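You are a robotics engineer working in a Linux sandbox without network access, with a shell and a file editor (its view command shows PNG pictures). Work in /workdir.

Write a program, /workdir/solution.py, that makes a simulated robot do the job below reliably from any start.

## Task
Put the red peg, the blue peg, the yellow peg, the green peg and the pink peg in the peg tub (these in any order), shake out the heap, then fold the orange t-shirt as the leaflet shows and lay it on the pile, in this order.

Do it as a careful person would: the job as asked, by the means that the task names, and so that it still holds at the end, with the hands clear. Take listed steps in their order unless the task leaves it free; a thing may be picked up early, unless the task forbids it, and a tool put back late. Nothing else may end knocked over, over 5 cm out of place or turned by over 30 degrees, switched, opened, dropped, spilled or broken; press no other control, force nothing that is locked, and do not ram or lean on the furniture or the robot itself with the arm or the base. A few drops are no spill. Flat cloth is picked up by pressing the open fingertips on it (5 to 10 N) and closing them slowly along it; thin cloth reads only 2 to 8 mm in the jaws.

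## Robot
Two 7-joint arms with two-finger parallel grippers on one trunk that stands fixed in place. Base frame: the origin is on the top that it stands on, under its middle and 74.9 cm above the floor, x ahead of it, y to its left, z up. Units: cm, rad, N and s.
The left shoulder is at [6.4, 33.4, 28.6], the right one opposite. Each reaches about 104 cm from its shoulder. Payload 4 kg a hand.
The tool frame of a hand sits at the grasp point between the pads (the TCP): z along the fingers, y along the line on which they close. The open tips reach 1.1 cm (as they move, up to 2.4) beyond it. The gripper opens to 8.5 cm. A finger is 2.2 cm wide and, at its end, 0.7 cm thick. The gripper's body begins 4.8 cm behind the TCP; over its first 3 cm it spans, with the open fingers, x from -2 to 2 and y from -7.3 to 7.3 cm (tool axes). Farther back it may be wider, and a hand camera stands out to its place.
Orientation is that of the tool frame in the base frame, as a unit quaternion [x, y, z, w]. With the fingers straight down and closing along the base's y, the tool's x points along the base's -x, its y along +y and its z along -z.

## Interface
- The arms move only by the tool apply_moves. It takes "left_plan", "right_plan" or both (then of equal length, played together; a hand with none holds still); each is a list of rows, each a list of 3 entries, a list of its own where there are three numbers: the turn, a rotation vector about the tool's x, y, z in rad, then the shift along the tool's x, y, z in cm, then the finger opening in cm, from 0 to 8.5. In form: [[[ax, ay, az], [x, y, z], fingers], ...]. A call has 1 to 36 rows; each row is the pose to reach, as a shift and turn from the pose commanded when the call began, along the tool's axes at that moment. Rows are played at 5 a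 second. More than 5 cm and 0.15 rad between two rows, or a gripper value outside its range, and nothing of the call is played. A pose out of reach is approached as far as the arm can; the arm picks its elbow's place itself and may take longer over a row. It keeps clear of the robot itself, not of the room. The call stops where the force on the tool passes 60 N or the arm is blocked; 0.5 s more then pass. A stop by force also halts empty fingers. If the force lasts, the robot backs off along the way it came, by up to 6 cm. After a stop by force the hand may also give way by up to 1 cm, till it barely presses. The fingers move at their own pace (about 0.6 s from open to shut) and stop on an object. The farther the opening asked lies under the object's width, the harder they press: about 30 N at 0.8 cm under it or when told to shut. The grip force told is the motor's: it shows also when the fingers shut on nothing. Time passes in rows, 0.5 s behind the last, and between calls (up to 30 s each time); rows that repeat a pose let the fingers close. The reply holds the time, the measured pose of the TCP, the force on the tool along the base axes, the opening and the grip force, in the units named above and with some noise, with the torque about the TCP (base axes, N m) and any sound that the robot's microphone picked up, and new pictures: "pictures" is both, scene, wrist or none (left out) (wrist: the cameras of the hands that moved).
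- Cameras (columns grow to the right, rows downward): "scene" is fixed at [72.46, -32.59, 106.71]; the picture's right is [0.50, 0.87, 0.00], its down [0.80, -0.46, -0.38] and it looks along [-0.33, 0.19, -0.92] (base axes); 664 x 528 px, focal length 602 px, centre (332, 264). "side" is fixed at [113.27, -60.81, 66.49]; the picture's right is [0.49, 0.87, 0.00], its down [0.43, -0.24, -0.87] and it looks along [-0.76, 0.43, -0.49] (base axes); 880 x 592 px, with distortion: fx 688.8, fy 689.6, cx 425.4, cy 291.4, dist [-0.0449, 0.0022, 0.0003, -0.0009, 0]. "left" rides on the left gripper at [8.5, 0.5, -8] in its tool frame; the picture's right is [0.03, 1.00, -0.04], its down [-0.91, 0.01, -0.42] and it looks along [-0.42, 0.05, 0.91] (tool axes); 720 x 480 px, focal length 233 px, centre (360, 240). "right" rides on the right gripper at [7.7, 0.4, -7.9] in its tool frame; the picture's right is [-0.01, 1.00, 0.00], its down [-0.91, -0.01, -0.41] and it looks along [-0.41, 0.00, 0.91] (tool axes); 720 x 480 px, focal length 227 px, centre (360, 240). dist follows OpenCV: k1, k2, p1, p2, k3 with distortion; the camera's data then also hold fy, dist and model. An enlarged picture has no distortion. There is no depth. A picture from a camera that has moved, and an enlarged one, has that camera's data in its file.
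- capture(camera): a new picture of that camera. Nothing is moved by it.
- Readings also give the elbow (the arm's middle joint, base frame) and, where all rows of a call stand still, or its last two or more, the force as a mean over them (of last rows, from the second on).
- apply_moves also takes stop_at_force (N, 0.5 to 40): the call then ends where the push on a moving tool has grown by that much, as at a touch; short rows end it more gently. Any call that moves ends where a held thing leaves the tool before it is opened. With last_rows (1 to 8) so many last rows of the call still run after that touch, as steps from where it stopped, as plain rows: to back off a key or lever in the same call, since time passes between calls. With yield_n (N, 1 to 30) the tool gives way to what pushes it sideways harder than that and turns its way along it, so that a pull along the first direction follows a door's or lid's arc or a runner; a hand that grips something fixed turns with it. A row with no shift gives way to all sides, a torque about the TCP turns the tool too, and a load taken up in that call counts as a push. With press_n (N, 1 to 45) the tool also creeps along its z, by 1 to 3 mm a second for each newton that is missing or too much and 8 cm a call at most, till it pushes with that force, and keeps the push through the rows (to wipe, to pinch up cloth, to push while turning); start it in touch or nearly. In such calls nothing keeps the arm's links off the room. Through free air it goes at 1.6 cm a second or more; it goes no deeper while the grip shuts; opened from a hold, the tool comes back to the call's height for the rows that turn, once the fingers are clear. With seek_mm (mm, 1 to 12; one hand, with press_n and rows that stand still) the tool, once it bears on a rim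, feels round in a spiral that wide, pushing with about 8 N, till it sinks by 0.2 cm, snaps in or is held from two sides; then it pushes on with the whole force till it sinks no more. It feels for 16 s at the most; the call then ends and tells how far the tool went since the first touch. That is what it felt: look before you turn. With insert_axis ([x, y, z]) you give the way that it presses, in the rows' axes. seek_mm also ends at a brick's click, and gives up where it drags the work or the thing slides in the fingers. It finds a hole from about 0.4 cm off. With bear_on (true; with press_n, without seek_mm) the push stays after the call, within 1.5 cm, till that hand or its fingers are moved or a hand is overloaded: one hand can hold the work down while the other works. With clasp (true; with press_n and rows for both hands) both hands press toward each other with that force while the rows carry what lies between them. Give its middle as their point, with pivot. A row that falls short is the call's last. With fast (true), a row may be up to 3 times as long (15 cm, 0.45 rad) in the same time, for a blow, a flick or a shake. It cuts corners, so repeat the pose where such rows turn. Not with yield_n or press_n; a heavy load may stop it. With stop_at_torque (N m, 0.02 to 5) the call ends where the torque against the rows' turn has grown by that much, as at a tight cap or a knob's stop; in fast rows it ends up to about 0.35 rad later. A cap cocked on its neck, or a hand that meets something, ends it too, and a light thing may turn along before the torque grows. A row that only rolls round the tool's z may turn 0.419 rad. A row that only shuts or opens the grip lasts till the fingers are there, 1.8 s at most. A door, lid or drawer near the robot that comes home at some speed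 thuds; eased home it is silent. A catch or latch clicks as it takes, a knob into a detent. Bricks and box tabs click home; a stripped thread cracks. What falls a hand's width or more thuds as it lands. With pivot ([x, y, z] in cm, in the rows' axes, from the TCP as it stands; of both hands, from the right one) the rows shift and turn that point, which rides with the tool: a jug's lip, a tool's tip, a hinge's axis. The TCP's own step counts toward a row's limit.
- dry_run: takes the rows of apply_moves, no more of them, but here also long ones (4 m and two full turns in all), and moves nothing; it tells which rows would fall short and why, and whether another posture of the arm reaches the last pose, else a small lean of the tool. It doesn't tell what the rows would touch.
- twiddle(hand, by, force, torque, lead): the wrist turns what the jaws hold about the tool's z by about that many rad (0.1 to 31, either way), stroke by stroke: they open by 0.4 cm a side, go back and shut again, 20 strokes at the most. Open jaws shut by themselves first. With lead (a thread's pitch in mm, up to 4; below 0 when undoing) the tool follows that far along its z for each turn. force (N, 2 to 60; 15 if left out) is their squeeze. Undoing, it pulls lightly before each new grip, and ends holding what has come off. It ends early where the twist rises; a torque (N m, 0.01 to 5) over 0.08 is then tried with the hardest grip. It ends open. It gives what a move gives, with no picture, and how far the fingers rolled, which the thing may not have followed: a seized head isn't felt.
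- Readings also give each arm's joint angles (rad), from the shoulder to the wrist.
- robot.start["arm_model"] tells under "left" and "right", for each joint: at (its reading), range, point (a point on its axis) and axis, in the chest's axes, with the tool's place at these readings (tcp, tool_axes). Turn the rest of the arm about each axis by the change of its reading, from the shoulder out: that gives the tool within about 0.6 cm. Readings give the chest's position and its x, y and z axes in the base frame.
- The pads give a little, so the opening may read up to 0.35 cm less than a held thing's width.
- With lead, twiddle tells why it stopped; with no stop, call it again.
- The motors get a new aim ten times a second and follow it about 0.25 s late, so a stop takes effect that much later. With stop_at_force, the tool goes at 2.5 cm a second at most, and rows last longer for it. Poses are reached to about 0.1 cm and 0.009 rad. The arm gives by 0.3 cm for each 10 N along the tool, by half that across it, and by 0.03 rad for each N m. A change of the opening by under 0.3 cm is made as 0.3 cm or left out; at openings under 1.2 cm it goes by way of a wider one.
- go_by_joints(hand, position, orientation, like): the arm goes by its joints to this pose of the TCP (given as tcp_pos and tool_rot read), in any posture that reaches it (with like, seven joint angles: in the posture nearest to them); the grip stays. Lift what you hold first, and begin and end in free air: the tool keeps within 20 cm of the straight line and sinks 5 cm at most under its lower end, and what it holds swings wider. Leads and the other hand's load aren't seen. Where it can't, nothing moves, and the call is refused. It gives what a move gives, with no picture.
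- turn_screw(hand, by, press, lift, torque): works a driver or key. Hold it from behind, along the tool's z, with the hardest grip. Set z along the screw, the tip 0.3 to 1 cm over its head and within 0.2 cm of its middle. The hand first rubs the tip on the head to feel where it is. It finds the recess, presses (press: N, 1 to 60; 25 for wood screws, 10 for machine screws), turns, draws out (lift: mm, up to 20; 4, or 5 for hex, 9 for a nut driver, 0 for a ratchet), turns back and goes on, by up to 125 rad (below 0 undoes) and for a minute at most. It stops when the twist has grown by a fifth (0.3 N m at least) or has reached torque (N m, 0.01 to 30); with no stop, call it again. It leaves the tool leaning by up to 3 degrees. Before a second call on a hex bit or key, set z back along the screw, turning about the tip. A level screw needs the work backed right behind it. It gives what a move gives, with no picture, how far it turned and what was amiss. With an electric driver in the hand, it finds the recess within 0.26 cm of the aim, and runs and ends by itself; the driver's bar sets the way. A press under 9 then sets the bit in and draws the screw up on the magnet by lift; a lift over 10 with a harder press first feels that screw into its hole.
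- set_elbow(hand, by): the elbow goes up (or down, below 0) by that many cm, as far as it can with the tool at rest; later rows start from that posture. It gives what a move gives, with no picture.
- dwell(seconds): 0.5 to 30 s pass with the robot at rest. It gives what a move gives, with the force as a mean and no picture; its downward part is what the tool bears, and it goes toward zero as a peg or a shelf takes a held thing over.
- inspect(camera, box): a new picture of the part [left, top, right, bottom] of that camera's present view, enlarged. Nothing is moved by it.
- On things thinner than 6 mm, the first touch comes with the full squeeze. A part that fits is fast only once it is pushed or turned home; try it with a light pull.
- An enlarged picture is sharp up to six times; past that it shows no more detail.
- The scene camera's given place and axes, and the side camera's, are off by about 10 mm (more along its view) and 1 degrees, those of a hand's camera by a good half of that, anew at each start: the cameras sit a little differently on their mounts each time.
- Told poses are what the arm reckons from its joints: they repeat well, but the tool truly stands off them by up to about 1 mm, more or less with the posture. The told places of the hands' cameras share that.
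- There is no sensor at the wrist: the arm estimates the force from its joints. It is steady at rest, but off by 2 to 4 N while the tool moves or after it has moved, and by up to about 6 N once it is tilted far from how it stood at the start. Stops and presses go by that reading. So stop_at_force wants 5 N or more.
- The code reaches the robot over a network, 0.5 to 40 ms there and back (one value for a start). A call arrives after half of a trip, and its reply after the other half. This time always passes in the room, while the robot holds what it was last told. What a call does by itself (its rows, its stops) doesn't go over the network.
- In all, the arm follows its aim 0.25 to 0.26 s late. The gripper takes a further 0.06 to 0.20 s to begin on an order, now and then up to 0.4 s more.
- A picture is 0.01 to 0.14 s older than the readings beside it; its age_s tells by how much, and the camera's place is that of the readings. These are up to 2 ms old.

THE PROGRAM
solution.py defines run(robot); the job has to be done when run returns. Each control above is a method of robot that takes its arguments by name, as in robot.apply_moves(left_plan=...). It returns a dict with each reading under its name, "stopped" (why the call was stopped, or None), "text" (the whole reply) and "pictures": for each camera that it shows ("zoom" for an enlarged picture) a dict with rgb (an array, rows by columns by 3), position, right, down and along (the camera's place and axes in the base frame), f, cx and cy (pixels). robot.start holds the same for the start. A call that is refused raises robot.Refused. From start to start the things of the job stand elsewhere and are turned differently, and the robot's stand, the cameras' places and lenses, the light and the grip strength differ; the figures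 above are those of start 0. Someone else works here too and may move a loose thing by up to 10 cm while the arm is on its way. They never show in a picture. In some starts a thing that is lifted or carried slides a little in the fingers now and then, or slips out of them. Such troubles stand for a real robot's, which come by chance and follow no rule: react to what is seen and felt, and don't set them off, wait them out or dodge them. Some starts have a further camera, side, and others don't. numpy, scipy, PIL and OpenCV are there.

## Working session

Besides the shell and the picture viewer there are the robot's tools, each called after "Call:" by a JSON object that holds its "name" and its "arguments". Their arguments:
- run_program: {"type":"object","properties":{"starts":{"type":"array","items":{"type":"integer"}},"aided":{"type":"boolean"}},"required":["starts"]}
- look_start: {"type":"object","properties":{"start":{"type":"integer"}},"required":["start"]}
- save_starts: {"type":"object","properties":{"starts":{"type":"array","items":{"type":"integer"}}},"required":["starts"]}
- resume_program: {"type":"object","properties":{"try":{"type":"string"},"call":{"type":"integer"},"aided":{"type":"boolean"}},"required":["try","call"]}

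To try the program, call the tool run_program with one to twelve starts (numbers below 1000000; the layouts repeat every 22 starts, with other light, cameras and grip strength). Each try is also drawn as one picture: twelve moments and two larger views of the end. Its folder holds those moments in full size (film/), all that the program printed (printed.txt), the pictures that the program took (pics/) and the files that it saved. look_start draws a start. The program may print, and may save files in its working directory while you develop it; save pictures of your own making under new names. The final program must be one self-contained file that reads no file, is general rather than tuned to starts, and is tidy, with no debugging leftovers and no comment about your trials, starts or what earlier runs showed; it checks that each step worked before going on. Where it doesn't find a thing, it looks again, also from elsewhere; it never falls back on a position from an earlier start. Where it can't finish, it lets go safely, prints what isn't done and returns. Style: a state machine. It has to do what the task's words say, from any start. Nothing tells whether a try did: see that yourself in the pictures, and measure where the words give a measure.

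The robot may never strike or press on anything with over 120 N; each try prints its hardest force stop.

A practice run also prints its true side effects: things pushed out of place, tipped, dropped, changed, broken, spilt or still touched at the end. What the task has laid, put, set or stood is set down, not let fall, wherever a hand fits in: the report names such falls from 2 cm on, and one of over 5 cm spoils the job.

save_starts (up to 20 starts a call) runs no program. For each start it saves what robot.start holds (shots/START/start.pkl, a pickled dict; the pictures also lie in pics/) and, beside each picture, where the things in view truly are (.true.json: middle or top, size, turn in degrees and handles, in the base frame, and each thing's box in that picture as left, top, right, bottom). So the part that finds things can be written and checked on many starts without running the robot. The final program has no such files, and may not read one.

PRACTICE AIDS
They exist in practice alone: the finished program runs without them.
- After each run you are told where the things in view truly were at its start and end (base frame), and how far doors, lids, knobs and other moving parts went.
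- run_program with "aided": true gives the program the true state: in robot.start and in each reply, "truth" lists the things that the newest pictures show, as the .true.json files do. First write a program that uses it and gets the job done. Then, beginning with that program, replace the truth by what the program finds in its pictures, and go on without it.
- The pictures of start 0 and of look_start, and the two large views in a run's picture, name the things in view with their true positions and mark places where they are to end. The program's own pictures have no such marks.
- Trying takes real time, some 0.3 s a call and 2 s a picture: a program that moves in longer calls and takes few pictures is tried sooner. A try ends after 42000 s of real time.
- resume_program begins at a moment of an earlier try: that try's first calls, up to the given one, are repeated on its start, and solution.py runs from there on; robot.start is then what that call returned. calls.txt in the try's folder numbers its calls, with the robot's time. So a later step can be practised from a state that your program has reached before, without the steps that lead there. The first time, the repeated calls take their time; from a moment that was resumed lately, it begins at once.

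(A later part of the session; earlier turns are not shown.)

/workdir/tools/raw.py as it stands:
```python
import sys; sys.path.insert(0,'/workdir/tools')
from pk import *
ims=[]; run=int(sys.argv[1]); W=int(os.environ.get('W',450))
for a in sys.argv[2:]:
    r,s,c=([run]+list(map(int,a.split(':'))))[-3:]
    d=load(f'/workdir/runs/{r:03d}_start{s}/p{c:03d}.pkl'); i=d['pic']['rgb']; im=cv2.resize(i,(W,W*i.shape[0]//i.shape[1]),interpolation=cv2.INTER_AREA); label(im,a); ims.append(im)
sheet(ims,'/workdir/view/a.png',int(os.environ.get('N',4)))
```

```bash
cd /workdir && sed -n '88,200p' runs/047_start152/log.txt | cut -c1-220; cat runs/047_start152/printed.txt | tail -20 | cut -c1-300
```

```text
   c72 [169s] t=121.8 apply_m1 R[12.8,-11.2,2.4] h172 l[-1,-8] o2.74 F[-1,0,0] sw5
   c73 [170s] t=122.7 apply_m2 R[12.9,-11.2,7.4] h172 l[-1,-8] o2.74 F[-1,0,-0] sw5
== choose_peg t=122.7 c73
   c74 [175s] t=127.5 apply_m16 L[29,-12,27.5] h-105 l[-0,-0] o4.03 F[-0,1,-1] sw7 R[42.1,-44,35.9] h60 l[0,-0] o3.04 F[1,-2,-0] sw1
   c75 [176s] t=127.5 capture
== take_peg t=127.5 c75
   c76 [181s] t=132.6 apply_m15 L[42.2,43.9,35.8] h-45 l[0,-0] o4.03 F[-1,3,-0] sw1 R[35,-25.9,8.3] h-50 l[-0,-0] o4.03 F[0,-1,0] sw9
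   c77 [182s] t=133.7 set_elb R[35,-25.9,8.4] h-50 l[-0,-0] o4.03 F[0,-2,1] sw7
   c78 [183s] t=133.7 capture
== choose_peg t=133.7 c78
   c79 [188s] t=138.6 apply_m15 L[29,-12,27.1] h-105 l[-0,0] o4.03 F[-1,3,0] sw7 R[41.8,-44.1,36] h-45 l[0,0] o4.03 F[0,0,1] sw4
   c80 [189s] t=138.6 capture
== take_peg t=138.6 c80
   c81 [192s] t=141.6 apply_m6 L[35.1,-25.7,8.3] h-61 l[4,-6] o4.03 F[-0,1,2] sw5
   c82 [193s] t=141.6 capture
== choose_peg t=141.6 c82
   c83 [196s] t=144.1 apply_m6 L[28.7,-11.8,27.2] h-105 l[0,0] o4.03 F[0,0,1] sw8
   c84 [197s] t=144.1 capture
== take_peg t=144.1 c84
   c85 [201s] t=148.1 apply_m15 L[41.9,43.9,35.8] h-45 l[-0,-0] o4.03 F[-1,2,-1] sw1 R[35.1,-25.8,8.3] h-51 l[-0,-0] o4.03 F[-0,0,2] sw7
   c86 [202s] t=148.1 capture
== choose_peg t=148.1 c86
   c87 [207s] t=152.4 apply_m15 L[29,-12,27] h-105 l[0,0] o4.03 F[-2,-0,-1] sw8 R[41.9,-44,36] h-45 l[0,-0] o4.03 F[-1,-1,-0] sw5
   c88 [207s] t=152.4 capture
== take_peg t=152.4 c88
   c89 [210s] t=154.8 apply_m6 L[35.2,-25.8,8.3] h-61 l[3,-6] o4.03 F[0,1,-0] sw6
   c90 [211s] t=154.8 capture
== choose_peg t=154.8 c90
   c91 [214s] t=157.3 apply_m6 L[28.8,-11.9,27.3] h-105 l[-0,0] o4.03 F[-2,1,-0] sw9
   c92 [216s] t=159.2 set_elb L[28.9,-12,27.2] h-105 l[-0,0] o4.03 F[-0,-0,-0] sw1
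   c93 [217s] t=159.2 capture
== take_peg t=159.2 c93
   c94 [222s] t=163.2 apply_m15 L[41.8,44.1,36.1] h-45 l[0,-0] o4.03 F[0,1,-1] sw2 R[35.3,-25.8,8.3] h-51 l[0,-0] o4.03 F[1,-0,1] sw7
   c95 [222s] t=163.2 capture
== choose_peg t=163.2 c95
   c96 [228s] t=168.1 apply_m15 L[29,-12,27.2] h-105 l[-0,0] o4.03 F[-1,2,0] sw2 R[42,-44,36] h-45 l[-0,0] o4.03 F[-1,0,0] sw5
   c97 [229s] t=168.1 capture
== take_peg t=168.1 c97
   c98 [232s] t=171.1 apply_m6 L[35.2,-25.9,8.3] h-60 l[4,-6] o4.03 F[-2,2,-1] sw1
   c99 [233s] t=171.1 capture
== choose_peg t=171.1 c99
   c100 [236s] t=174.2 apply_m6 L[28.7,-11.9,27] h-105 l[0,-0] o4.03 F[-2,1,-2] sw2
   c101 [237s] t=174.2 capture
== choose_peg t=174.2 c101
   c102 [242s] t=178.8 apply_m14 L[42,44,36.2] h-45 l[-0,0] o4.03 F[-1,2,0] sw1 R[24.2,-2.2,31.4] h90 l[0,-0] o4.03 F[-1,-0,0] sw0
   c103 [244s] t=178.8 capture
== choose_peg t=178.8 c103
   c104 [249s] t=184.0 apply_m17 L[18.5,-9.6,33.3] h-90 l[3,-12] o4.03 F[-2,1,1] sw2 R[42,-43.9,35.8] h45 l[-0,0] o4.03 F[-0,0,1] sw4
   c105 [250s] t=184.0 capture
== choose_peg t=184.0 c105
   c106 [255s] t=189.0 apply_m16 L[41.9,44,36] h-45 l[-0,-0] o4.03 F[-1,3,-0] sw1 R[36.9,-14.4,39.5] h75 l[-0,-0] o4.03 F[-1,-0,1] sw1
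   c107 [256s] t=189.0 capture
== choose_peg t=189.0 c107
   c108 [262s] t=193.4 apply_m13 L[19.6,5.1,41.9] h-90 l[-13,-6] o4.03 F[-1,1,0] sw1 R[42.1,-44,36] h60 l[-0,-0] o4.03 F[0,-1,1] sw4
   c109 [263s] t=193.4 capture
== choose_peg t=193.4 c109
== survey t=193.4 c109
   c110 [265s] t=194.8 apply_m3 L[19.6,5.1,41.9] h-90 l[-13,-6] o4.03 F[-1,1,0] sw1 R[44,-44.6,41.1] h60 l[-0,-0] o4.03 F[-1,1,0] sw5
   c111 [269s] t=197.9 go_by_j L[55,32,47.9] h-0 l[40,-0] o4.03 F[0,0,-2] sw0
   c112 [275s] t=203.8 go_by_j R[55,-32,48] h-0 l[40,-0] o4.03 F[0,-1,1] sw0
   c113 [276s] t=203.8 capture
   c114 [277s] t=203.8 capture
   c115 [280s] t=206.4 apply_m7 L[47,28.9,46] h90 l[0,22] o4.03 F[0,2,-1] sw3 R[47,-29,46] h-90 l[0,-22] o4.03 F[-2,-2,1] sw3
   c116 [281s] t=206.4 capture
   c117 [282s] t=206.4 capture
   c118 [286s] t=209.5 apply_m10 L[51,31,34.9] h-50 l[9,-11] o4.03 F[-0,1,1] sw21 R[51,-31,35] h50 l[9,11] o4.03 F[0,-1,1] sw21
   c119 [286s] t=209.5 capture
   c120 [287s] t=209.5 capture
   room {'table': np.float64(-0.6806865234572596), 'leaflet': ([-16.7, 35.2], 80), 'pile': ([27.7, 54.4], 4), 'board': ([21.8, -10.4], 172), 'tub': ([21.8, -10.4], 172), 'heap': array([31.01020408, 21.16122449])}
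== touch_table t=209.5 c120
   c121 [296s] t=215.2 apply_m16 L[41.9,44,36.1] h-45 l[-0,0] o4.03 F[-2,1,-1] sw19 R[14.5,9.5,2.5] h75 l[-0,-0] o0.0 F[-1,1,1] sw19
   c122 [298s] t=217.1 set_elb L[41.9,43.9,36] h-45 l[-0,0] o4.03 F[-0,3,-0] sw8
   c123 [301s] t=219.1 set_elb R[14.5,9.5,2.4] h75 l[0,0] o0.0 F[0,1,0] sw6
   c124 [306s] t=222.7 apply_m23 R[14.5,9.4,-0.8] h75 l[0,0] o0.0 F[0,-1,0] sw6 !! stopped in row 15 (right hand): TOUCH
   c125 [307s] t=223.4 apply_m1 R[14.5,9.5,3.2] h75 l[0,0] o0.0 F[-2,-0,-0] sw6
   room {'table': np.float64(-0.668472993695233), 'leaflet': ([-16.7, 35.2], 80), 'pile': ([27.7, 54.4], 4), 'board': ([21.8, -10.4], 172), 'tub': ([21.8, -10.4], 172), 'heap': array([31.01020408, 21.16122449])}
== choose_peg t=223.4 c125
   c126 [312s] t=228.7 apply_m19 L[27.8,-11.6,27.4] h-105 l[0,0] o4.03 F[0,2,0] sw15 R[41.9,-43.8,36.2] h45 l[-0,-0] o3.0 F[-1,-0,-0] sw1
   c127 [316s] t=231.3 set_elb L[27.8,-11.6,27.3] h-105 l[0,0] o4.03 F[1,3,-1] sw2
   c128 [316s] t=231.3 capture
== choose_peg t=231.3 c128
   c129 [321s] t=236.0 apply_m14 L[42,43.9,35.9] h-45 l[0,0] o4.03 F[-1,1,-1] sw2 R[24.4,-2.2,31.4] h90 l[0,-0] o3.99 F[0,-0,1] sw4
   c130 [322s] t=236.0 capture
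== choose_peg t=236.0 c130
   c131 [328s] t=240.5 apply_m17 L[18.6,-9.5,33.6] h-90 l[3,-12] o4.03 F[1,5,-2] sw2 R[42,-44,36] h45 l[-0,-0] o3.99 F[1,1,-0] sw1
   c132 [329s] t=240.5 capture
== choose_peg t=240.5 c132
   c133 [334s] t=245.5 apply_m16 L[42,44,36] h-45 l[-0,0] o4.03 F[3,2,1] sw2 R[36.9,-14.2,39.7] h75 l[0,0] o3.99 F[-0,0,0] sw3
   c134 [335s] t=245.5 capture
== choose_peg t=245.5 c134
   c135 [340s] t=249.3 apply_m13 L[19.5,5.3,41.8] h-90 l[-13,-6] o4.03 F[-0,2,0] sw1 R[42,-44.1,35.9] h60 l[0,0] o3.99 F[0,1,0] sw1
   c136 [341s] t=249.3 capture
== choose_peg t=249.3 c136
== study_pile t=249.3 c136
   c137 [345s] t=253.0 apply_m14 L[34.3,53.1,21.3] h90 l[-0,-0] o4.03 F[-0,1,0] sw4
   c138 [346s] t=253.0 capture
   room {'table': np.float64(-0.668472993695233), 'leaflet': ([-16.7, 35.2], 80), 'pile': ([28.1, 53.5], 187), 'board': ([23.0, -10.9], 173), 'tub': ([12.8, -9.7], 84), 'heap': array([31.01020408, 21.16122449])}
== make_room t=253.0 c138
   c139 [365s] t=264.1 apply_m13 L[24.6,1.3,9.7] h83 l[-9,-6] o0.0 F[-0,1,0] sw2 R[21.7,-23.2,9.8] h83 l[-9,-6] o0.0 F[0,0,0] sw4
   c140 [368s] t=265.8 apply_m5 L[24.5,1.3,-0.7] h83 l[-9,-4] o0.0 F[0,3,-1] sw1 R[21.4,-23.2,-0.6] h83 l[-16,2] o0.0 F[1,-1,0] sw8
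   c141 [370s] t=266.7 apply_m2 L[24.2,-1,-0.5] h83 l[-9,-5] o0.0 F[-1,2,1] sw2 R[21.9,-20.8,-0.6] h83 l[-16,2] o0.0 F[1,-2,-0] sw8
   c142 [374s] t=268.2 apply_m5 L[24.1,-1.2,-0.6] h83 l[-9,-4] o0.0 F[-1,14,5] sw2 R[21.6,-20.6,-0.6] h83 l[-16,1] o0.0 F[3,-15,0] sw8
   c143 [380s] t=270.4 apply_m8 L[29.6,-6.9,-0.7] h83 l[-1,-5] o0.0 F[-2,16,4] sw4 R[27.2,-26.3,-0.7] h83 l[-16,1] o0.0 F[-3,-10,3] sw8
   c144 [387s] t=272.5 apply_m8 L[33.8,-12.9,-0.8] h83 l[-1,-5] o0.0 F[0,16,5] sw5 R[31.2,-32.3,-0.8] h83 l[-9,1] o0.0 F[-3,-9,3] sw6
   c145 [394s] t=274.4 apply_m7 L[35.8,-19,-0.8] h83 l[-0,-5] o0.0 F[1,14,3] sw5 R[33.3,-38.4,-0.9] h83 l[-8,1] o0.0 F[-2,-4,5] sw7
   c146 [402s] t=276.4 apply_m7 L[36.4,-25,-0.8] h83 l[-0,-5] o0.0 F[-1,14,5] sw5 R[33.9,-44.5,-0.9] h83 l[-8,1] o0.0 F[-3,-1,8] sw7
   c147 [403s] t=277.1 apply_m1 L[36.3,-23.5,-0.2] h83 l[-0,-5] o0.0 F[-0,1,2] sw5 R[33.6,-46.7,-0.5] h83 l[-8,1] o0.0 F[-0,1,1] sw7 !! heard: thud
   c148 [405s] t=278.4 apply_m4 L[36.7,-22.6,9.8] h83 l[-1,-7] o0.0 F[0,2,1] sw5 R[33.7,-47.1,9.8] h83 l[-0,-0] o0.0 F[0,0,-0] sw7
   bench {1: (51.2, [28.5, 39.5], 270), -1: (38.0, [32.5, 39.5], 260)}
== make_room t=278.4 c148
== see_board t=278.4 c148
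   c149 [410s] t=281.9 apply_m12 L[30.6,-21.5,22.8] h-90 l[-8,-16] o3.95 F[-1,0,2] sw16 R[42,-44.1,35.9] h60 l[-0,0] o3.0 F[-2,-0,0] sw4
   c150 [412s] t=284.4 set_elb L[30.6,-21.4,22.7] h-90 l[-8,-16] o3.95 F[-2,3,1] sw2
```

```bash
cd /workdir && cat dev/src/50_job.py
```

```text
# ---------------------------------------------------------------- the job

# How far ahead in its frame, and how high, the hands are while hanging cloth is laid down.
LAY_BY_HEM = ((42.5, 46), (42.5, 38), (39.5, 32), (6.5, 2.2), (1.5, 1.0))
LAY_BY_SHOULDERS = ((0, 44), (0, 36), (3, 30), (32, 2.2), (37, 1.0))
LAY_ON_PILE = ((14.6, 25), (14.6, 21), (10.1, 17.7), (-4.7, 4.2), (-7.7, 1.2), (-12.7, 1.2))
LAY_BY_DIAGONAL = ((27, 34), (27, 24), (4, 2.5), (0, 1.5))
LAY_BY_ONE_END = ((40, 52), (40, 44), (3, 5), (0, 2))
COLLAR_ON_PILE = np.array([(11.3, 5.1), (11.3, -5.1)])
FOLDINGS = 4
TUB_SLOTS = ((-3.4, 0.0), (3.4, 0.0), (0.0, 0.0), (-1.7, 1.0), (1.7, 1.0))


class Job:
    """The state machine. Each state is a method that does one step, checks it and returns the next state."""

    def __init__(self, robot):
        self.room = Room()
        self.arms = Arms(robot, self.room)
        self.eyes = Eyes(self.arms)
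        self.cloth = Cloth(self.arms, self.room)
        self.pile = Tray(self.arms, "pile", "pile", PILE_BOARD, PILE, PILE_TOP)
        self.board = Tray(self.arms, "board", "tub", PEG_BOARD, TUB, TUB_TOP)
        self.undone = ["put the pegs in the tub", "shake out the heap", "fold the t-shirt", "lay it neatly on the pile"]
        self.fallback = self.survey
        self.visits = {}
        self.views = []
        self.stowed, self.peg_places = 0, []
        self.pegs = self.peg = self.peg_in_hand = None
        self.shirt = self.laid = self.frame = self.layout = self.cover = self.after_pile = None
        self.widest = 0.0
        self.stands_tried = []

    def run(self):
        state = self.survey
        while state:
            try:
                state = state()
            except Trouble as trouble:
                print(f"{state.__name__}: {trouble}")
                remedies = ((self.recover, 16), (self.give_up, 1), (self.stop, 3))
                state = next((remedy for remedy, most in remedies if self.again(remedy.__name__, most)), None)
        if self.undone:
            print("Not done: " + "; ".join(self.undone))

    def again(self, what, most):
        """Count an attempt at something; false once there have been more than `most`."""
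        self.visits[what] = self.visits.get(what, 0) + 1
        return self.visits[what] <= most

    def done(self, *steps):
        self.undone = [step for step in self.undone if step not in steps]

    # ---- getting out of trouble

    def recover(self):
        self.clear_hands()
        return self.fallback

    def give_up(self):
        self.fallback, self.after_pile = self.stop, self.return_board
        self.clear_hands()
        return self.return_pile

    def stop(self):
        self.fallback = self.stop
        self.clear_hands()

    def clear_hands(self):
        """Set down whatever is held, open the fingers and take both hands to their rests."""
        arms, room = self.arms, self.room
        full = [hand for hand in HANDS if arms.grip[hand] < 2 and arms.opening(hand) > arms.grip[hand] + 0.08
                and arms.tip(hand)[2] > room.highest(arms.tip(hand), 1.0) + 2.5]
        if full and self.again("set down", 2):
            tips = np.array([arms.tip(hand) for hand in full])
            shifts = room.grid.xy[::2, ::2].reshape(-1, 2) - tips[:, :2].mean(0)
            cost = norm(shifts) + sum(5 * strain(hand, tip + xyz(shifts, 0.0))
                                      + 9 * over(10.0, room.grid.at(np.minimum(room.clear, room.inland), tip[:2] + shifts))
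                                      for hand, tip in zip(full, tips))
            places = tips[:, :2] + shifts[np.argmin(cost)]
            arms.go({hand: [Way(xyz(place, z), arms.grip[hand]) for z in (max(tips[:, 2].max(), room.table + 8), room.table + 7)]
                     for hand, place in zip(full, places)})
            arms.nudge({hand: (room.surface(place) + 0.6 - arms.tip(hand)[2]) * UP for hand, place in zip(full, places)},
                       pace=(0.5, 0.1), stop_at_force=7)
        self.visits["set down"] = 0
        arms.nudge({hand: 0.3 * UP for hand in HANDS}, grip=2.8)
        if self.again("go to rest", 3):
            if any(norm(arms.tip(hand) - REST[hand]) > 2 for hand in HANDS) and self.visits["go to rest"] != 2:
                arms.part()
            arms.travel({}, 16.0)
        else:
            for hand in sorted(HANDS, key=lambda h: SIDE[h] * arms.tip(h)[1]):
                arms.unwind(hand, [*REST[hand], azimuth(hand, REST[hand]), 0, 0])
        self.visits["go to rest"] = 0

    # ---- looking

    def look(self, points, height, anew):
        """A view of places on the table from about that far above them; if `anew`, rather by the other camera."""
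        arms, eyes, points = self.arms, self.eyes, xyz(points, self.room.table)
        way = Way((points.min(0) + points.max(0)) / 2 + height * UP, 4.0, sees=points)
        hand = min(HANDS, key=lambda h: arms.cost({h: [way]}) + 0.005 * norm(arms.tip(h) - way.at)
                   + 100 * eyes.glare[h] + 9 * (anew and h == eyes.last_used))
        arms.travel({hand: way}, 16.0)
        return eyes.take(hand)

    def see_tray(self, tray, find):
        """Look for a board where it should stand, then where it came from, till it shows in the middle of a view."""
        expected = aimed = found = tray.frame
        halfway = expected.angle + expected.seen(tray.came_from or expected).angle / 2
        for height in (36.0, 44.0, 40.0, 52.0, 44.0):
            view = self.look(aimed.corners(np.add(tray.size, 10)), height, not found)
            found = find(view, self.room, aimed)
            if not found:
                aimed = tray.came_from if aimed is expected and tray.came_from else expected
                continue
            tray.stands_at(Frame(found.origin, halfway + wrap(found.angle - halfway, math.pi)))
            if norm(found.origin - aimed.origin) < 6:
                return view
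            aimed = tray.frame
        raise Trouble(f"the {tray.name} is not to be seen")

    def survey(self):
        arms = self.arms
        if not self.again("survey", 3):
            return self.stop
        arms.rise(41.0)
        self.views, shift = [], 7.0 * (self.visits["survey"] - 1)
        self.visits["study pile"] = self.visits["look for pegs"] = 0
        for k, (x, y, z, heading, tilt) in enumerate(((48, 25, 48, 0, 40), (40, 22, 46, 90, 22), (44, 24, 35, -50, 14))):
            poses = {hand: [x + shift, SIDE[hand] * (y + shift), z, SIDE[hand] * deg(heading),
                            *(deg(tilt) * along(SIDE[hand] * deg(heading)))] for hand in HANDS}
            if k == 0:
                for hand in sorted(HANDS, key=lambda h: SIDE[h] * arms.tip(h)[1]):
                    arms.unwind(hand, poses[hand])
            else:
                arms.play({hand: [np.array([*pose, 4.0])] for hand, pose in poses.items()}, BRISK, hold=1)
            self.views += [self.eyes.take(hand) for hand in HANDS]
        self.eyes.balance(self.views)
        self.eyes.calibrate(self.views)
        return self.touch_table if self.room.survey(self.views) else self.survey

    def touch_table(self):
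        """Feel for the table's height at a bare place."""
        arms, room = self.arms, self.room
        bare = room.grid.depth(room.bare & (room.clear > 0))
        places = xyz(room.grid.xy[bare > 5], 0.0)
        costs = {hand: strain(hand, places) + 0.03 * norm(places[:, :2] - room.heap) + 0.3 * over(11.0, bare[bare > 5])
                 for hand in HANDS}
        ways = {hand: Way(places[np.argmin(costs[hand])] + 2.5 * UP, 0.0, 0.0, deg(90), tilt=0.0) for hand in HANDS}
        hand = min(HANDS, key=lambda h: arms.cost({h: [ways[h]]}))
        arms.travel({hand: ways[hand]}, 16.0)
        if not arms.nudge({hand: -5.5 * UP}, pace=(0.25, 0.1), stop_at_force=6):
            raise Trouble("the table was not felt")
        room.table = arms.tip(hand)[2] + 0.13
        arms.nudge({hand: 4 * UP})
        return self.choose_peg

    # ---- pegs

    def choose_peg(self):
        """See which pegs are still outside the tub and pick the next one."""
        room = self.room
        self.fallback = self.choose_peg
        if not self.again("look for pegs", 5):
            return self.survey if self.again("search for pegs", 1) else self.study_pile
        doubts = self.visits["look for pegs"] - 1
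        view = self.look(room.board.corners((36, 30)) + 8 * min(doubts, 1) * along(2.0 * doubts), 38.0 + 4 * doubts, doubts > 0)
        tub = find_tub(view, room)
        room.tub = tub or room.tub
        board = find_board(view, room, room.board)
        room.board = board if board and board.near(room.board, 12.0, deg(45)) else room.board
        room.update()
        self.pegs, all_in = find_pegs(view, room, Grid(room.board, (76, 66), 0.2)), self.stowed >= len(PEG_COLOURS)
        left = [peg for peg in self.pegs if self.tries(peg) < (6 if peg.whole and not all_in else 2)
                and (not all_in or peg.whole and norm(peg.frame.origin - room.board.origin) < 30)]
        if tub and all_in and not left:
            self.done("put the pegs in the tub")
            return self.study_pile
        if not (tub and left):
            return self.choose_peg
        self.peg = min(left, key=lambda p: self.tries(p) + 1.5 * (not p.whole) + norm(p.frame.origin - tub.origin) / 50)
        self.peg_places.append(self.peg.frame.origin)
        self.visits["look for pegs"] *= not self.peg.whole
        return self.take_peg if self.again("peg", 22) else self.stop

    def tries(self, peg):
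        """How often a hand has gone for a peg at that place."""
        return sum(norm(place - peg.frame.origin) < 3 for place in self.peg_places)

    def take_peg(self):
        """Look at the peg from close above till the hand is well placed, and pick it up."""
        arms, peg = self.arms, self.peg
        others = [other for other in self.pegs if other is not peg]

        def way(height):
            shift, opening, level = peg_grip(peg, others, self.room)
            return Way(xyz(peg.frame.world((shift, 0)), level + height), opening, peg.frame.angle + math.pi / 2,
                       deg(10), deg(42 if self.tries(self.peg) < 3 else 56), deg(16))

        stowing = self.in_tub(TUB_FLOOR + 0.5)
        hand = min(HANDS, key=lambda h: arms.cost({h: [way(9.0), way(0.5)]}) + arms.cost({h: [stowing]})
                   + 4 * self.visits.get((peg.colour, h), 0) + 40 * self.eyes.glare[h])
        self.again((peg.colour, hand), 0)
        for _ in range(3):
            arms.travel({hand: way(9.0)}, 14.0, {hand: [way(0.5)]})
            aimed, seen = peg, find_pegs(self.eyes.take(hand), self.room, Grid(peg.frame, (30, 30), 0.1))
            peg = min(seen, key=lambda p: norm(p.frame.origin - aimed.frame.origin), default=None)
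            if not peg or norm(peg.frame.origin - aimed.frame.origin) > (12 if peg.colour == aimed.colour else 2.5):
                return self.choose_peg
            off = np.abs(aimed.frame.local(peg.frame.origin))
            if off[1] < 0.8 and off[0] < 0.8 + abs(PEG_LENGTH - peg.length) / 2:
                peg = peg if peg.length > PEG_LENGTH - 0.8 else aimed
                break
        arms.go({hand: [way(3.0)]}, {hand: [way(0.5)]})
        touched = arms.go({hand: [way(0.5)]}, pace=GENTLE, stop_at_force=8)
        arms.nudge({hand: (0.3 if touched else -0.1) * UP}, grip=0.6)
        if not 0.8 < arms.opening(hand) < 2.6:
            arms.nudge({hand: [0.3 * UP, 0.3 * UP, 8 * UP]}, grip=4.0)
            return self.choose_peg
        pose = arms.pose(hand)
        self.peg_in_hand = (peg.frame.origin - pose[:2]) @ along(pose[3]), pose[4:6] @ along(pose[3])
        arms.go({hand: [replace(way(8.0), grip=0.6)]})
        return self.stow_peg

    def in_tub(self, height, offset=0.0, pitch=0.0):
        """The way of a hand that holds a peg over the next free slot of the tub."""
        room, slot = self.room, TUB_SLOTS[min(self.stowed, 4)][0]
        return Way(xyz(room.tub.world((slot, 0)) - offset, room.table + height), 0.6, room.tub.angle,
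                   pitch=pitch, tilt=0.0, cant=deg(16))

    def stow_peg(self):
        """Lower the peg, as level as it lay, into the next free slot of the tub."""
        arms, room = self.arms, self.room
        hand = min(HANDS, key=arms.grip.get)
        layer, (ahead, pitch) = TUB_SLOTS[min(self.stowed, 4)][1], self.peg_in_hand
        kept = float(np.clip(pitch, -deg(28), deg(28)))
        way = partial(self.in_tub, pitch=kept)
        for _ in range(3):
            arms.travel({hand: way(12.0)}, 9.0, {hand: [way(TUB_FLOOR + 1)]})
            tub = find_tub(self.eyes.take(hand), room)
            if not (tub and 1.5 < norm(tub.origin - room.tub.origin) < 12):
                break
            room.tub = tub
            room.update()
        if arms.opening(hand) < 0.8:
            raise Trouble("the peg left the fingers")
        offset = ahead * along(arms.pose(hand)[3])
        lowest = way(TUB_FLOOR + 0.5 + max(layer, PEG_LENGTH / 2 * math.sin(abs(pitch - kept))), offset)
        arms.go({hand: [way(TUB_TOP + 1.5, offset)]}, {hand: [lowest]})
        arms.go({hand: [lowest]}, pace=(0.4, 0.1), stop_at_force=7)
        arms.nudge({hand: 0.1 * UP}, grip=2.7)
        arms.go({hand: [replace(way(8.0, offset), grip=2.7)]})
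        self.stowed += 1
        self.visits["look for pegs"] = 0
        return self.choose_peg
```

```bash
cd /workdir && cat dev/src/25_room.py
```

```text
# ---------------------------------------------------------------- the things on the table

LEAFLET, LEAFLET_TOP, LEAFLET_RIDGE = (42.0, 19.3), 26.5, 3.7
PILE_BOARD, PILE, PILE_TOP, FULL_PILE_TOP = (26.0, 21.0), (22.9, 18.9), 5.1, 9.5
PEG_BOARD, BOARD_TOP = (32.0, 17.0), 0.9
TUB, TUB_FLOOR, TUB_TOP = (14.0, 11.0), 1.3, 4.5
PEG_LENGTH, PEG_TOP = 7.4, 1.2
# Each peg's hue, and by how much its colour stands out at the least.
PEG_COLOURS = {"red": (-3, 0.3), "pink": (27, 0.17), "blue": (130, 0.33), "green": (-148, 0.3), "yellow": (-84, 0.16)}
POSTS = ((0.0, 0.0), (6.0, 33.0), (6.0, -33.0))


def fit_rectangle(grid, inside, outside, size, angles):
    """The frame in which a rectangle best covers `inside` and is ringed by `outside`, and how well."""
    cells = np.rint(np.asarray(size)[::-1] / grid.cell / 2 - 0.5).astype(int) * 2 + 1
    wider = cells + 2 * round(2.0 / grid.cell)
    maps = np.dstack([inside, outside]).astype(np.float32)
    fits = []
    for angle in angles:
        turn = cv2.getRotationMatrix2D(tuple(grid.middle[::-1]), -math.degrees(angle - grid.frame.angle), 1)
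        turned = cv2.warpAffine(maps, turn, grid.shape[::-1])
        core, whole = (cv2.boxFilter(turned, -1, tuple(map(int, n)), normalize=False, borderType=cv2.BORDER_CONSTANT)
                       for n in (cells, wider))
        score = core[..., 0] / cells.prod() + 0.5 * (whole - core)[..., 1] / (wider.prod() - cells.prod())
        best = np.argwhere(score >= score.max() - 1e-3)
        best = best[norm(best - best[0]) * grid.cell < 4].mean(0)
        fits.append((Frame(Frame(grid.frame.origin, angle).world((best - grid.middle) * grid.cell), angle),
                     score.max() / 1.5))
    return max(fits, key=lambda fit: fit[1])


class Room:
    """The table and what stands on it."""

    def __init__(self):
        self.grid = Grid(Frame(np.array([45.0, 0.0]), 0.0), (190, 190), 1.0)
        self.table = -0.4
        self.top = np.ones(self.grid.shape, bool)
        self.bare = self.top
        self.leaflet = self.pile = self.board = self.tub = self.heap = None
        self.supposed = {}
        self.update()

    def survey(self, views):
        """Find the table's top, and each thing by the patch of the top that it hides in every view."""
        grid = self.grid

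        def share(test, height):
            tones = [view.sample(xyz(grid.xy, self.table + height)) for view in views]
            return sum(test(t) * is_lit(t) for t in tones) / np.maximum(sum(is_lit(t) for t in tones), 1)

        green = share(is_table, 0.0)
        parts = grid.blobs(grid.opened(green > 0.55, 2.0), 150)
        if not parts:
            return False
        joined = grid.blobs((grid.depth(np.any(parts, 0)) > -7) | grid.opened(green > 0.2, 2.0), 150)[0]
        self.top = grid.box(*grid.rectangle(np.any(parts, 0) & joined))
        self.bare = grid.opened(green > 0, 1.5) & self.top
        hidden = self.top & ~self.bare
        orange = hidden & (share(lambda tones: redness(tones) > 0.3, 2.0) > 0.7)
        heaps = grid.blobs(orange_cells(grid, share(redness, 2.0) * orange), 60)
        self.heap = grid.xy[heaps[0]].mean(0) if heaps else None
        pale, heap = share(is_pale, 3.5), heaps[0] if heaps else 0
        looks = {PEG_BOARD: 1 - 0.25 * pale, PILE_BOARD: 0.75 + 0.25 * pale, LEAFLET: 0.75 + 0.25 * pale}

        def explain(left, sizes):
            choices = [(0.0, {})]
            for size in sizes:
                frame, score = fit_rectangle(grid, left * looks[size], self.bare, size, np.radians(np.arange(0, 180, 4)))
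                if score > 0.6:
                    rest, frames = explain(left * ~grid.box(frame, size), sizes - {size})
                    choices.append((score + rest, {size: frame, **frames}))
            return max(choices, key=lambda choice: choice[0])

        self.board, self.pile, self.leaflet = map(explain(hidden * (1 - 0.5 * heap), set(looks))[1].get, looks)
        if self.leaflet and heaps:
            self.leaflet = self._fit_leaflet(views)
        self.tub = self.board
        self.update()
        return all(thing is not None for thing in (self.leaflet, self.pile, self.board, self.heap))

    def _fit_leaflet(self, views):
        """The frame, facing the heap, in which the table shows just outside the leaflet's edges and not within them."""
        edges = []
        for grown in (-0.5, 1.0):
            half = np.divide(LEAFLET, 2) + grown
            gable = np.array([(0, -half[1], 0), (0, LEAFLET_RIDGE, LEAFLET_TOP + grown), (0, half[1], 0)])
            near, far = (gable + (end * half[0], 0, self.table) for end in (-1, 1))
            edges.extend(np.linspace(np.r_[near, near[:2], far[:2]], np.r_[far, near[1:], far[1:]], 12).reshape(-1, 3))
        edges, weights = np.array(edges), np.repeat([1.0, -1.0], len(edges) // 2)
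        best = replace(self.leaflet, angle=self.leaflet.angle + math.pi * (self.leaflet.local(self.heap)[1] > 0))
        for step in (2.0, 0.6):
            frames = [Frame(best.world((u * step, v * step)), best.angle + deg(1.5 * turn * step))
                      for u, v, turn in itertools.product(range(-4, 5), range(-4, 5), range(-2, 3))]
            points = np.array([xyz(frame.world(edges[:, :2]), edges[:, 2]) for frame in frames])
            best = frames[np.argmin(sum(is_table(view.sample(points)) @ weights for view in views)
                                    + [0.1 * norm(frame.origin - self.leaflet.origin) for frame in frames])]
        return best

    @contextmanager
    def as_if(self, **frames):
        """Plan as if the pile, the board or the tub stood in these frames, or were not there where one is None."""
        before, self.supposed = self.supposed, {**self.supposed, **frames}
        self.update()
        try:
            yield
        finally:
            self.supposed = before
            self.update()

    def update(self):
        """Work out the heights of things, the distances from them and the space left for cloth."""
        grid = self.grid
        pile, board, tub = (self.supposed.get(name, getattr(self, name)) for name in ("pile", "board", "tub"))
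        self.floor = np.zeros(grid.shape)
        if board:
            self.floor[grid.box(board, PEG_BOARD)] = BOARD_TOP
        self.heights = np.zeros(grid.shape)
        if pile:
            self.heights[grid.box(pile, PILE_BOARD)] = BOARD_TOP
            self.heights[grid.box(pile, PILE)] = FULL_PILE_TOP
        if tub:
            self.heights[grid.box(tub, TUB)] = TUB_TOP
        if self.leaflet:
            side, half = self.leaflet.local(grid.xy)[..., 1], LEAFLET[1] / 2 + 1
            roof = np.interp(side, [-half, LEAFLET_RIDGE - 1, LEAFLET_RIDGE + 1, half], [1, LEAFLET_TOP, LEAFLET_TOP, 1])
            self.heights = np.where(grid.box(self.leaflet, np.add(LEAFLET, 1)), roof, self.heights)
        posts = np.min([norm(grid.xy - post) for post in POSTS], 0)
        self.clear = np.minimum(grid.depth(self.heights == 0), posts - 6.0)
        self.inland = grid.depth(self.top)
        self.levels = np.array([h for h in np.arange(2.0, LEAFLET_TOP + 1, 2.5) if (self.heights >= h).any()])
        self.gaps = np.dstack([np.zeros(grid.shape + (0,))] + [over(grid.depth(self.heights < h), 0.5) for h in self.levels])

    def distance(self, points):
        """How far points are from the things on the table and from the trunk."""
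        rise = over(points[..., 2:] - self.table - self.levels)
        things = np.hypot(self.grid.at(self.gaps, points), rise).min(-1, initial=99.0)
        return np.minimum(things, norm(points[..., :2]) - np.where(points[..., 2] < 14, 5.5, 3.5))

    def surface(self, xy):
        """The height of what cloth would lie on at these places."""
        tops = ((self.board, PEG_BOARD, BOARD_TOP), (self.pile, PILE_BOARD, BOARD_TOP), (self.pile, PILE, PILE_TOP))
        return self.table + np.max([top * (np.abs(frame.local(xy)) < np.add(size, 0.4) / 2).all(-1) for frame, size, top in tops], 0)

    def highest(self, xy, within):
        """The height of the tallest thing near any of these places."""
        near = self.grid.at(self.gaps, xy).reshape(-1, len(self.levels) or 1).min(0, initial=99.0) < within
        return self.table + max([0.0, *self.levels[near[:len(self.levels)]]])


def find_pile(view, room, near):
    """The pile's frame, pointing to its collar; None if it does not show."""
    def cream_patches(grid):
        tones = view.sample(xyz(grid.xy, room.table + PILE_TOP - 0.8))
        cream = is_pale(tones) & (tones[..., 2] > -0.25) & room.grid.at(room.inland > -6, grid.xy)
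        return tones, cream, grid.blobs(grid.opened(grid.closed(cream, 0.5), 3.0), 200)

    wide, fits = Grid(near, (90, 90), 0.5), []
    taken = wide.box(room.leaflet, LEAFLET) | wide.box(room.board, PEG_BOARD)
    for patch in cream_patches(wide)[2]:
        grid = Grid(Frame(wide.xy[patch].mean(0), 0.0), (44, 44), 0.25)
        tones, cream, _ = cream_patches(grid)
        white = norm(tones[..., :2] - WHITE) < 0.01
        cream &= white | (norm(tones[..., :2] - np.nanmedian(tones[wide.at(patch, grid.xy) & ~white], 0)[:2]) < 0.06)
        frame = grid.frame
        for turns in (np.arange(-90, 90, 6), np.arange(-4, 5)):
            frame, score = fit_rectangle(grid, cream, ~cream, np.subtract(PILE, 1.2), frame.angle + np.radians(turns))
        shade = cv2.morphologyEx(cv2.GaussianBlur(np.nan_to_num(tones[..., 2]), (0, 0), 1.5), cv2.MORPH_BLACKHAT,
                                 np.ones((17, 17), np.uint8))
        if score > 0.75 and wide.area(patch) < 750 and wide.area(patch & taken) < 100:
            fits.append((score, max((replace(frame, angle=frame.angle + a) for a in (0, math.pi)),
                                    key=lambda f: shade[grid.box(replace(f, origin=f.world((6.5, 0))), (7, 11))].mean())))
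    return max(fits, key=lambda fit: fit[0], default=(0, None))[1]


def find_pile_board(view, room, near, top):
    """The frame of the board under a pile of that height. It is the given one, unless the table shows there."""
    frame, eye = near, view.position
    corners = np.concatenate([xyz(room.pile.corners(PILE), room.table + z) for z in (BOARD_TOP, top)]) - eye
    hidden = eye + corners * (room.table + 0.6 - eye[2]) / corners[:, 2:]
    for size, turns in (((42, 37), np.arange(-40, 41, 4)), ((32, 27), np.arange(-3, 3.1, 0.5))):
        grid = Grid(frame, size, 0.2)
        tones = view.sample(xyz(grid.xy, room.table + 0.6))
        if grid.area(is_table(tones) & grid.box(frame, np.subtract(PILE_BOARD, 0.4))) < 6:
            break
        wood = is_lit(tones) & (hue_and_strength(tones)[1] < 0.5) & (room.grid.at(room.inland, grid.xy) > 2)
        wood &= ~(grid.hull(hidden) | grid.box(room.leaflet, np.add(LEAFLET, 14)) | grid.box(room.board, PEG_BOARD))
        board = np.where(is_table(tones), 0.0, 0.75 + 0.25 * wood) + 0.05 * grid.box(near, PILE_BOARD)
        frame = fit_rectangle(grid, board, 0 * board, PILE_BOARD, frame.angle + np.radians(turns))[0]
    return frame


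def find_tub(view, room):
    """The tub's frame, along its longer side; None if it does not show."""
    grid = Grid(room.tub, (46, 46), 0.2)
    tones = view.sample(xyz(grid.xy, room.table + TUB_TOP))
    wood = ~is_table(tones) & is_lit(tones) & grid.box(room.board, PEG_BOARD) & ~grid.box(room.tub, TUB)
    if grid.area(wood) < 20:
        return None
    steel = is_pale(tones) & is_lit(tones) & (tones[..., 1] > np.percentile(tones[wood, 1], 30) + 0.11)
    steel = ndimage.binary_fill_holes(grid.closed(grid.opened(steel, 0.25), 0.8))
    unsure = ~steel & (~is_lit(tones) | (hue_and_strength(tones)[1] > 0.45))
    frame = room.tub
    for turns in (np.arange(-90, 90, 6), np.arange(-4, 5)):
        frame, score = fit_rectangle(grid, steel + 0.6 * unsure, ~steel, TUB, frame.angle + np.radians(turns))
    return frame if score > 0.8 else None


def find_board(view, room, frame):
    """The peg board's frame, which is about the given one; None if it does not show."""
    for cell, size, turns in ((0.5, (76, 76), np.arange(-90, 90, 5)), (0.2, (44, 30), np.arange(-4, 4.1, 0.5))):
        grid = Grid(frame, size, cell)
        tones = view.sample(xyz(grid.xy, room.table + BOARD_TOP))
        wood = grid.closed(grid.opened((tones[..., 0] > 0.06) & (tones[..., 2] > -0.45), 0.5), 1.0)
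        wood |= ndimage.binary_fill_holes(wood) & ~is_table(tones)
        wood &= ~grid.box(room.leaflet, LEAFLET) & ~grid.box(room.pile, PILE_BOARD)
        sure = wood * np.where(room.grid.at(room.top, grid.xy), 1 - 0.15 * is_pale(tones), 0.55)
        frame, score = fit_rectangle(grid, sure, sure < 1, PEG_BOARD, frame.angle + np.radians(turns))
    return frame if score > 0.75 else None


@dataclass
class Peg:
    colour: str
    frame: Frame
    foot: float
    length: float

    @property
    def whole(self):
        return abs(self.length - PEG_LENGTH) < 1


def find_pegs(view, room, grid):
    """The best match outside the tub for each peg: a narrow patch that has more of its colour than what is round it."""
    tones = view.sample(xyz(grid.xy, room.table + 1.3))
    colours = np.nan_to_num(tones[..., :2] - WHITE).astype(np.float32)
    usable = (tones[..., 2] + np.maximum(over(tones[..., 0]), tones[..., 1]) > -0.75) & (room.grid.at(room.inland, grid.xy) > -2)
    usable &= ~grid.box(room.leaflet, LEAFLET) & ~grid.box(room.tub, TUB) & (norm(grid.xy - room.heap) > 14)
    wood = colours[usable & grid.box(room.board, PEG_BOARD)]
    wood = np.median(wood, 0) if len(wood) * grid.cell ** 2 > 40 else np.zeros(2)
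    disc = cv2.getStructuringElement(cv2.MORPH_ELLIPSE, (round(1.8 / grid.cell) * 2 + 1,) * 2)
    found = []
    for colour, (hue, least) in PEG_COLOURS.items():
        rise = cv2.morphologyEx(over(colours @ along(deg(hue)), over(wood @ along(deg(hue)))), cv2.MORPH_TOPHAT, disc)
        rise *= usable & (unit(colours) @ along(deg(hue)) > 0.7)
        for patch in grid.blobs(grid.closed(rise > 0.6 * least, 0.4), 2.5):
            peak = np.percentile(rise[patch], 85)
            blob = grid.blobs(grid.closed(patch & (rise > 0.45 * peak), 0.4), 0)[0]
            frame, size = grid.rectangle(blob)
            tone = np.median(colours[patch & (rise >= peak)], 0)
            off = abs(wrap(angle_of(tone) - deg(hue)))
            on_table = room.grid.at(room.inland, frame.origin) > over(PEG_LENGTH - 1, size[0])
            if on_table and 3.5 < size[0] < 9.8 and 0.8 < size[1] < 3.6 and peak > least and off < deg(30):
                spread = grid.xy[blob] - grid.xy[blob].mean(0)
                frame.angle = float(angle_of(np.linalg.eigh(spread.T @ spread)[1][:, 1]))
                frame.origin = frame.world((0, frame.local(grid.xy[grid.hull(grid.xy[blob])].mean(0))[1]))
                levels = room.surface(frame.world([(-3, 0), (0, 0), (3, 0)]))
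                foot = float(max(levels[1], levels[::2].mean()))
                scale = (view.position[2] - foot - 0.6 * PEG_TOP) / (view.position[2] - room.table - 1.3)
                frame.origin = view.position[:2] + (frame.origin - view.position[:2]) * scale
                doubt = abs(size[0] - PEG_LENGTH) + 5 * off + 2 * abs(math.log(norm(tone) / (0.42 if colour == "pink" else 0.75)))
                found.append((doubt, Peg(colour, frame, foot, size[0])))
    pegs = {}
    for _, peg in sorted(found, key=lambda match: match[0]):
        if peg.colour not in pegs and all((np.abs(p.frame.local(peg.frame.origin)) > (3, 1)).any() for p in pegs.values()):
            pegs[peg.colour] = peg
    return list(pegs.values())


def peg_grip(peg, others, room):
    """Where along a peg to grip it, how wide, and from what level, so that the fingers come down on nothing else."""
    grips = []
    for shift, opening in itertools.product(np.arange(-3.0, 3.1, 0.75), (4.0, 3.0)):
        beside = np.linspace(0.9, opening / 2 + 1.0, 4)
        fingers = peg.frame.world(list(itertools.product(shift + np.array([-1.4, 0, 1.4]), np.r_[beside, -beside])))
        level = max(peg.foot, room.surface(fingers).max())
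        things = [(room.tub, TUB)] + [(other.frame, (PEG_LENGTH, 1.9)) for other in others]
        blocked = sum((np.abs(frame.local(fingers)) < np.divide(size, 2)).all(-1).sum() for frame, size in things)
        blocked += 3 * over(10.5, norm(peg.frame.world((shift, 0)) - POSTS).min())
        grips.append((4 * (level - peg.foot) + 0.5 * abs(shift) + 0.6 * (opening < 4) + 0.7 * blocked, shift, opening, level))
    return min(grips)[1:]
```

```bash
cd /workdir && W=520 N=2 python3 tools/raw.py 47 152:75 152:78 152:82 152:86; cat tools/pk.py
```

```text
/workdir/view/a.png (692, 1040, 3)
"""helpers to load saved pictures of runs"""
import sys, glob, pickle, types, os
import numpy as np, cv2
def lib():
    src = "".join(open(f).read() for f in sorted(glob.glob("/workdir/dev/src/*.py")))
    open("/tmp/lib_src.py", "w").write(src)
    m = types.ModuleType("sol"); sys.modules["sol"] = m
    exec(compile(src, "/tmp/lib_src.py", "exec"), m.__dict__)
    return m
S = lib()
def load(f):
    d = pickle.load(open(f, "rb"))
    d["pic"]["rgb"] = cv2.imdecode(d["pic"]["rgb"], 1)[..., ::-1].copy(); d["file"] = f
    return d
def files(run, s): return sorted(glob.glob(f"/workdir/runs/{run:03d}_start{s}/p[0-9]*.pkl"))
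def un(v): return S.Frame(v[1], v[2]) if isinstance(v, tuple) and len(v) == 3 and isinstance(v[0], str) and v[0] == "F" else v
def room(d):
    r = S.Room(); m = d["mem"]
    for k, v in m["room"].items(): setattr(r, k, un(v))
    n = r.grid.shape[0] * r.grid.shape[1]
    r.top = np.unpackbits(m["top"])[:n].reshape(r.grid.shape) > 0; r.bare = np.unpackbits(m["bare"])[:n].reshape(r.grid.shape) > 0
    r.update(); return r
def view(d):
    if d["zoom"] and "raw" not in d:
        p = view(load(d["file"][:-7] + f"{int(d['file'][-7:-4]) - 1:03d}.pkl")); z = S.View(d["pic"], d["hand"]).corrected(d["mem"]["error"])
        return z.balanced_like(p, S.xyz(S.Frame(np.mean(d["mem"]["job"]["laid"], 0), 0.0).corners((40, 40)), d["mem"]["room"]["table"]))
    return S.View(d["pic"], d["hand"]).balanced(d["mem"]["tint"][d["hand"]]).corrected(d["mem"]["error"])
def ortho(d, centre, size, cell, z, v=None):
    """top view: +x up, +y left"""
    v = v or view(d); g = S.Grid(S.Frame(np.array(centre[:2], float), np.pi), size, cell)
    im = cv2.remap(v.rgb, v.pixels(S.xyz(g.xy, z)), None, cv2.INTER_AREA if False else cv2.INTER_LINEAR)
    px = lambda p: tuple(int(round(c)) for c in g.index(np.array(p[:2], float))[::-1])
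    return im, px
def sheet(ims, path, cols=4):
    h = max(i.shape[0] for i in ims); w = max(i.shape[1] for i in ims); rows = -(-len(ims) // cols)
    o = np.zeros((rows * h, min(cols, len(ims)) * w, 3), np.uint8)
    for k, i in enumerate(ims):
        if i.ndim == 2: i = np.dstack([i] * 3)
        o[k // cols * h:k // cols * h + i.shape[0], k % cols * w:k % cols * w + i.shape[1]] = i
    cv2.imwrite(path, o[..., ::-1]); print(path, o.shape)
def label(im, t, at=(4, 14), c=(255, 255, 255)):
    cv2.putText(im, t, at, 0, 0.5, (0, 0, 0), 3); cv2.putText(im, t, at, 0, 0.5, c, 1)
def marks(im, px, d):
    t = d["truth"].get("orange t-shirt")
    if t:
        for k, c in enumerate(t["own_corners"]): cv2.circle(im, px(c), 4, (0, 0, 255) if k < 2 else (0, 160, 0), 1); label(im, "HhCc"[k], px(c))
        cv2.circle(im, px(t["neck"]), 4, (0, 0, 0), 1); label(im, "N", px(t["neck"]))
def shirt(d):
    v = view(d); r = room(d)
    c = (v.position + v.axes[2] * (r.table - v.position[2]) / v.axes[2][2])[:2]
    t = d["truth"].get("orange t-shirt"); c = np.mean(d["mem"]["job"]["laid"], 0)
    return S.Shirt(v, r, S.Grid(S.Frame(np.array(c[:2], float), 0.0), (76, 76), 0.125))
def zooms(run, s): return [d for d in map(load, files(run, s)) if d["zoom"]]
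```

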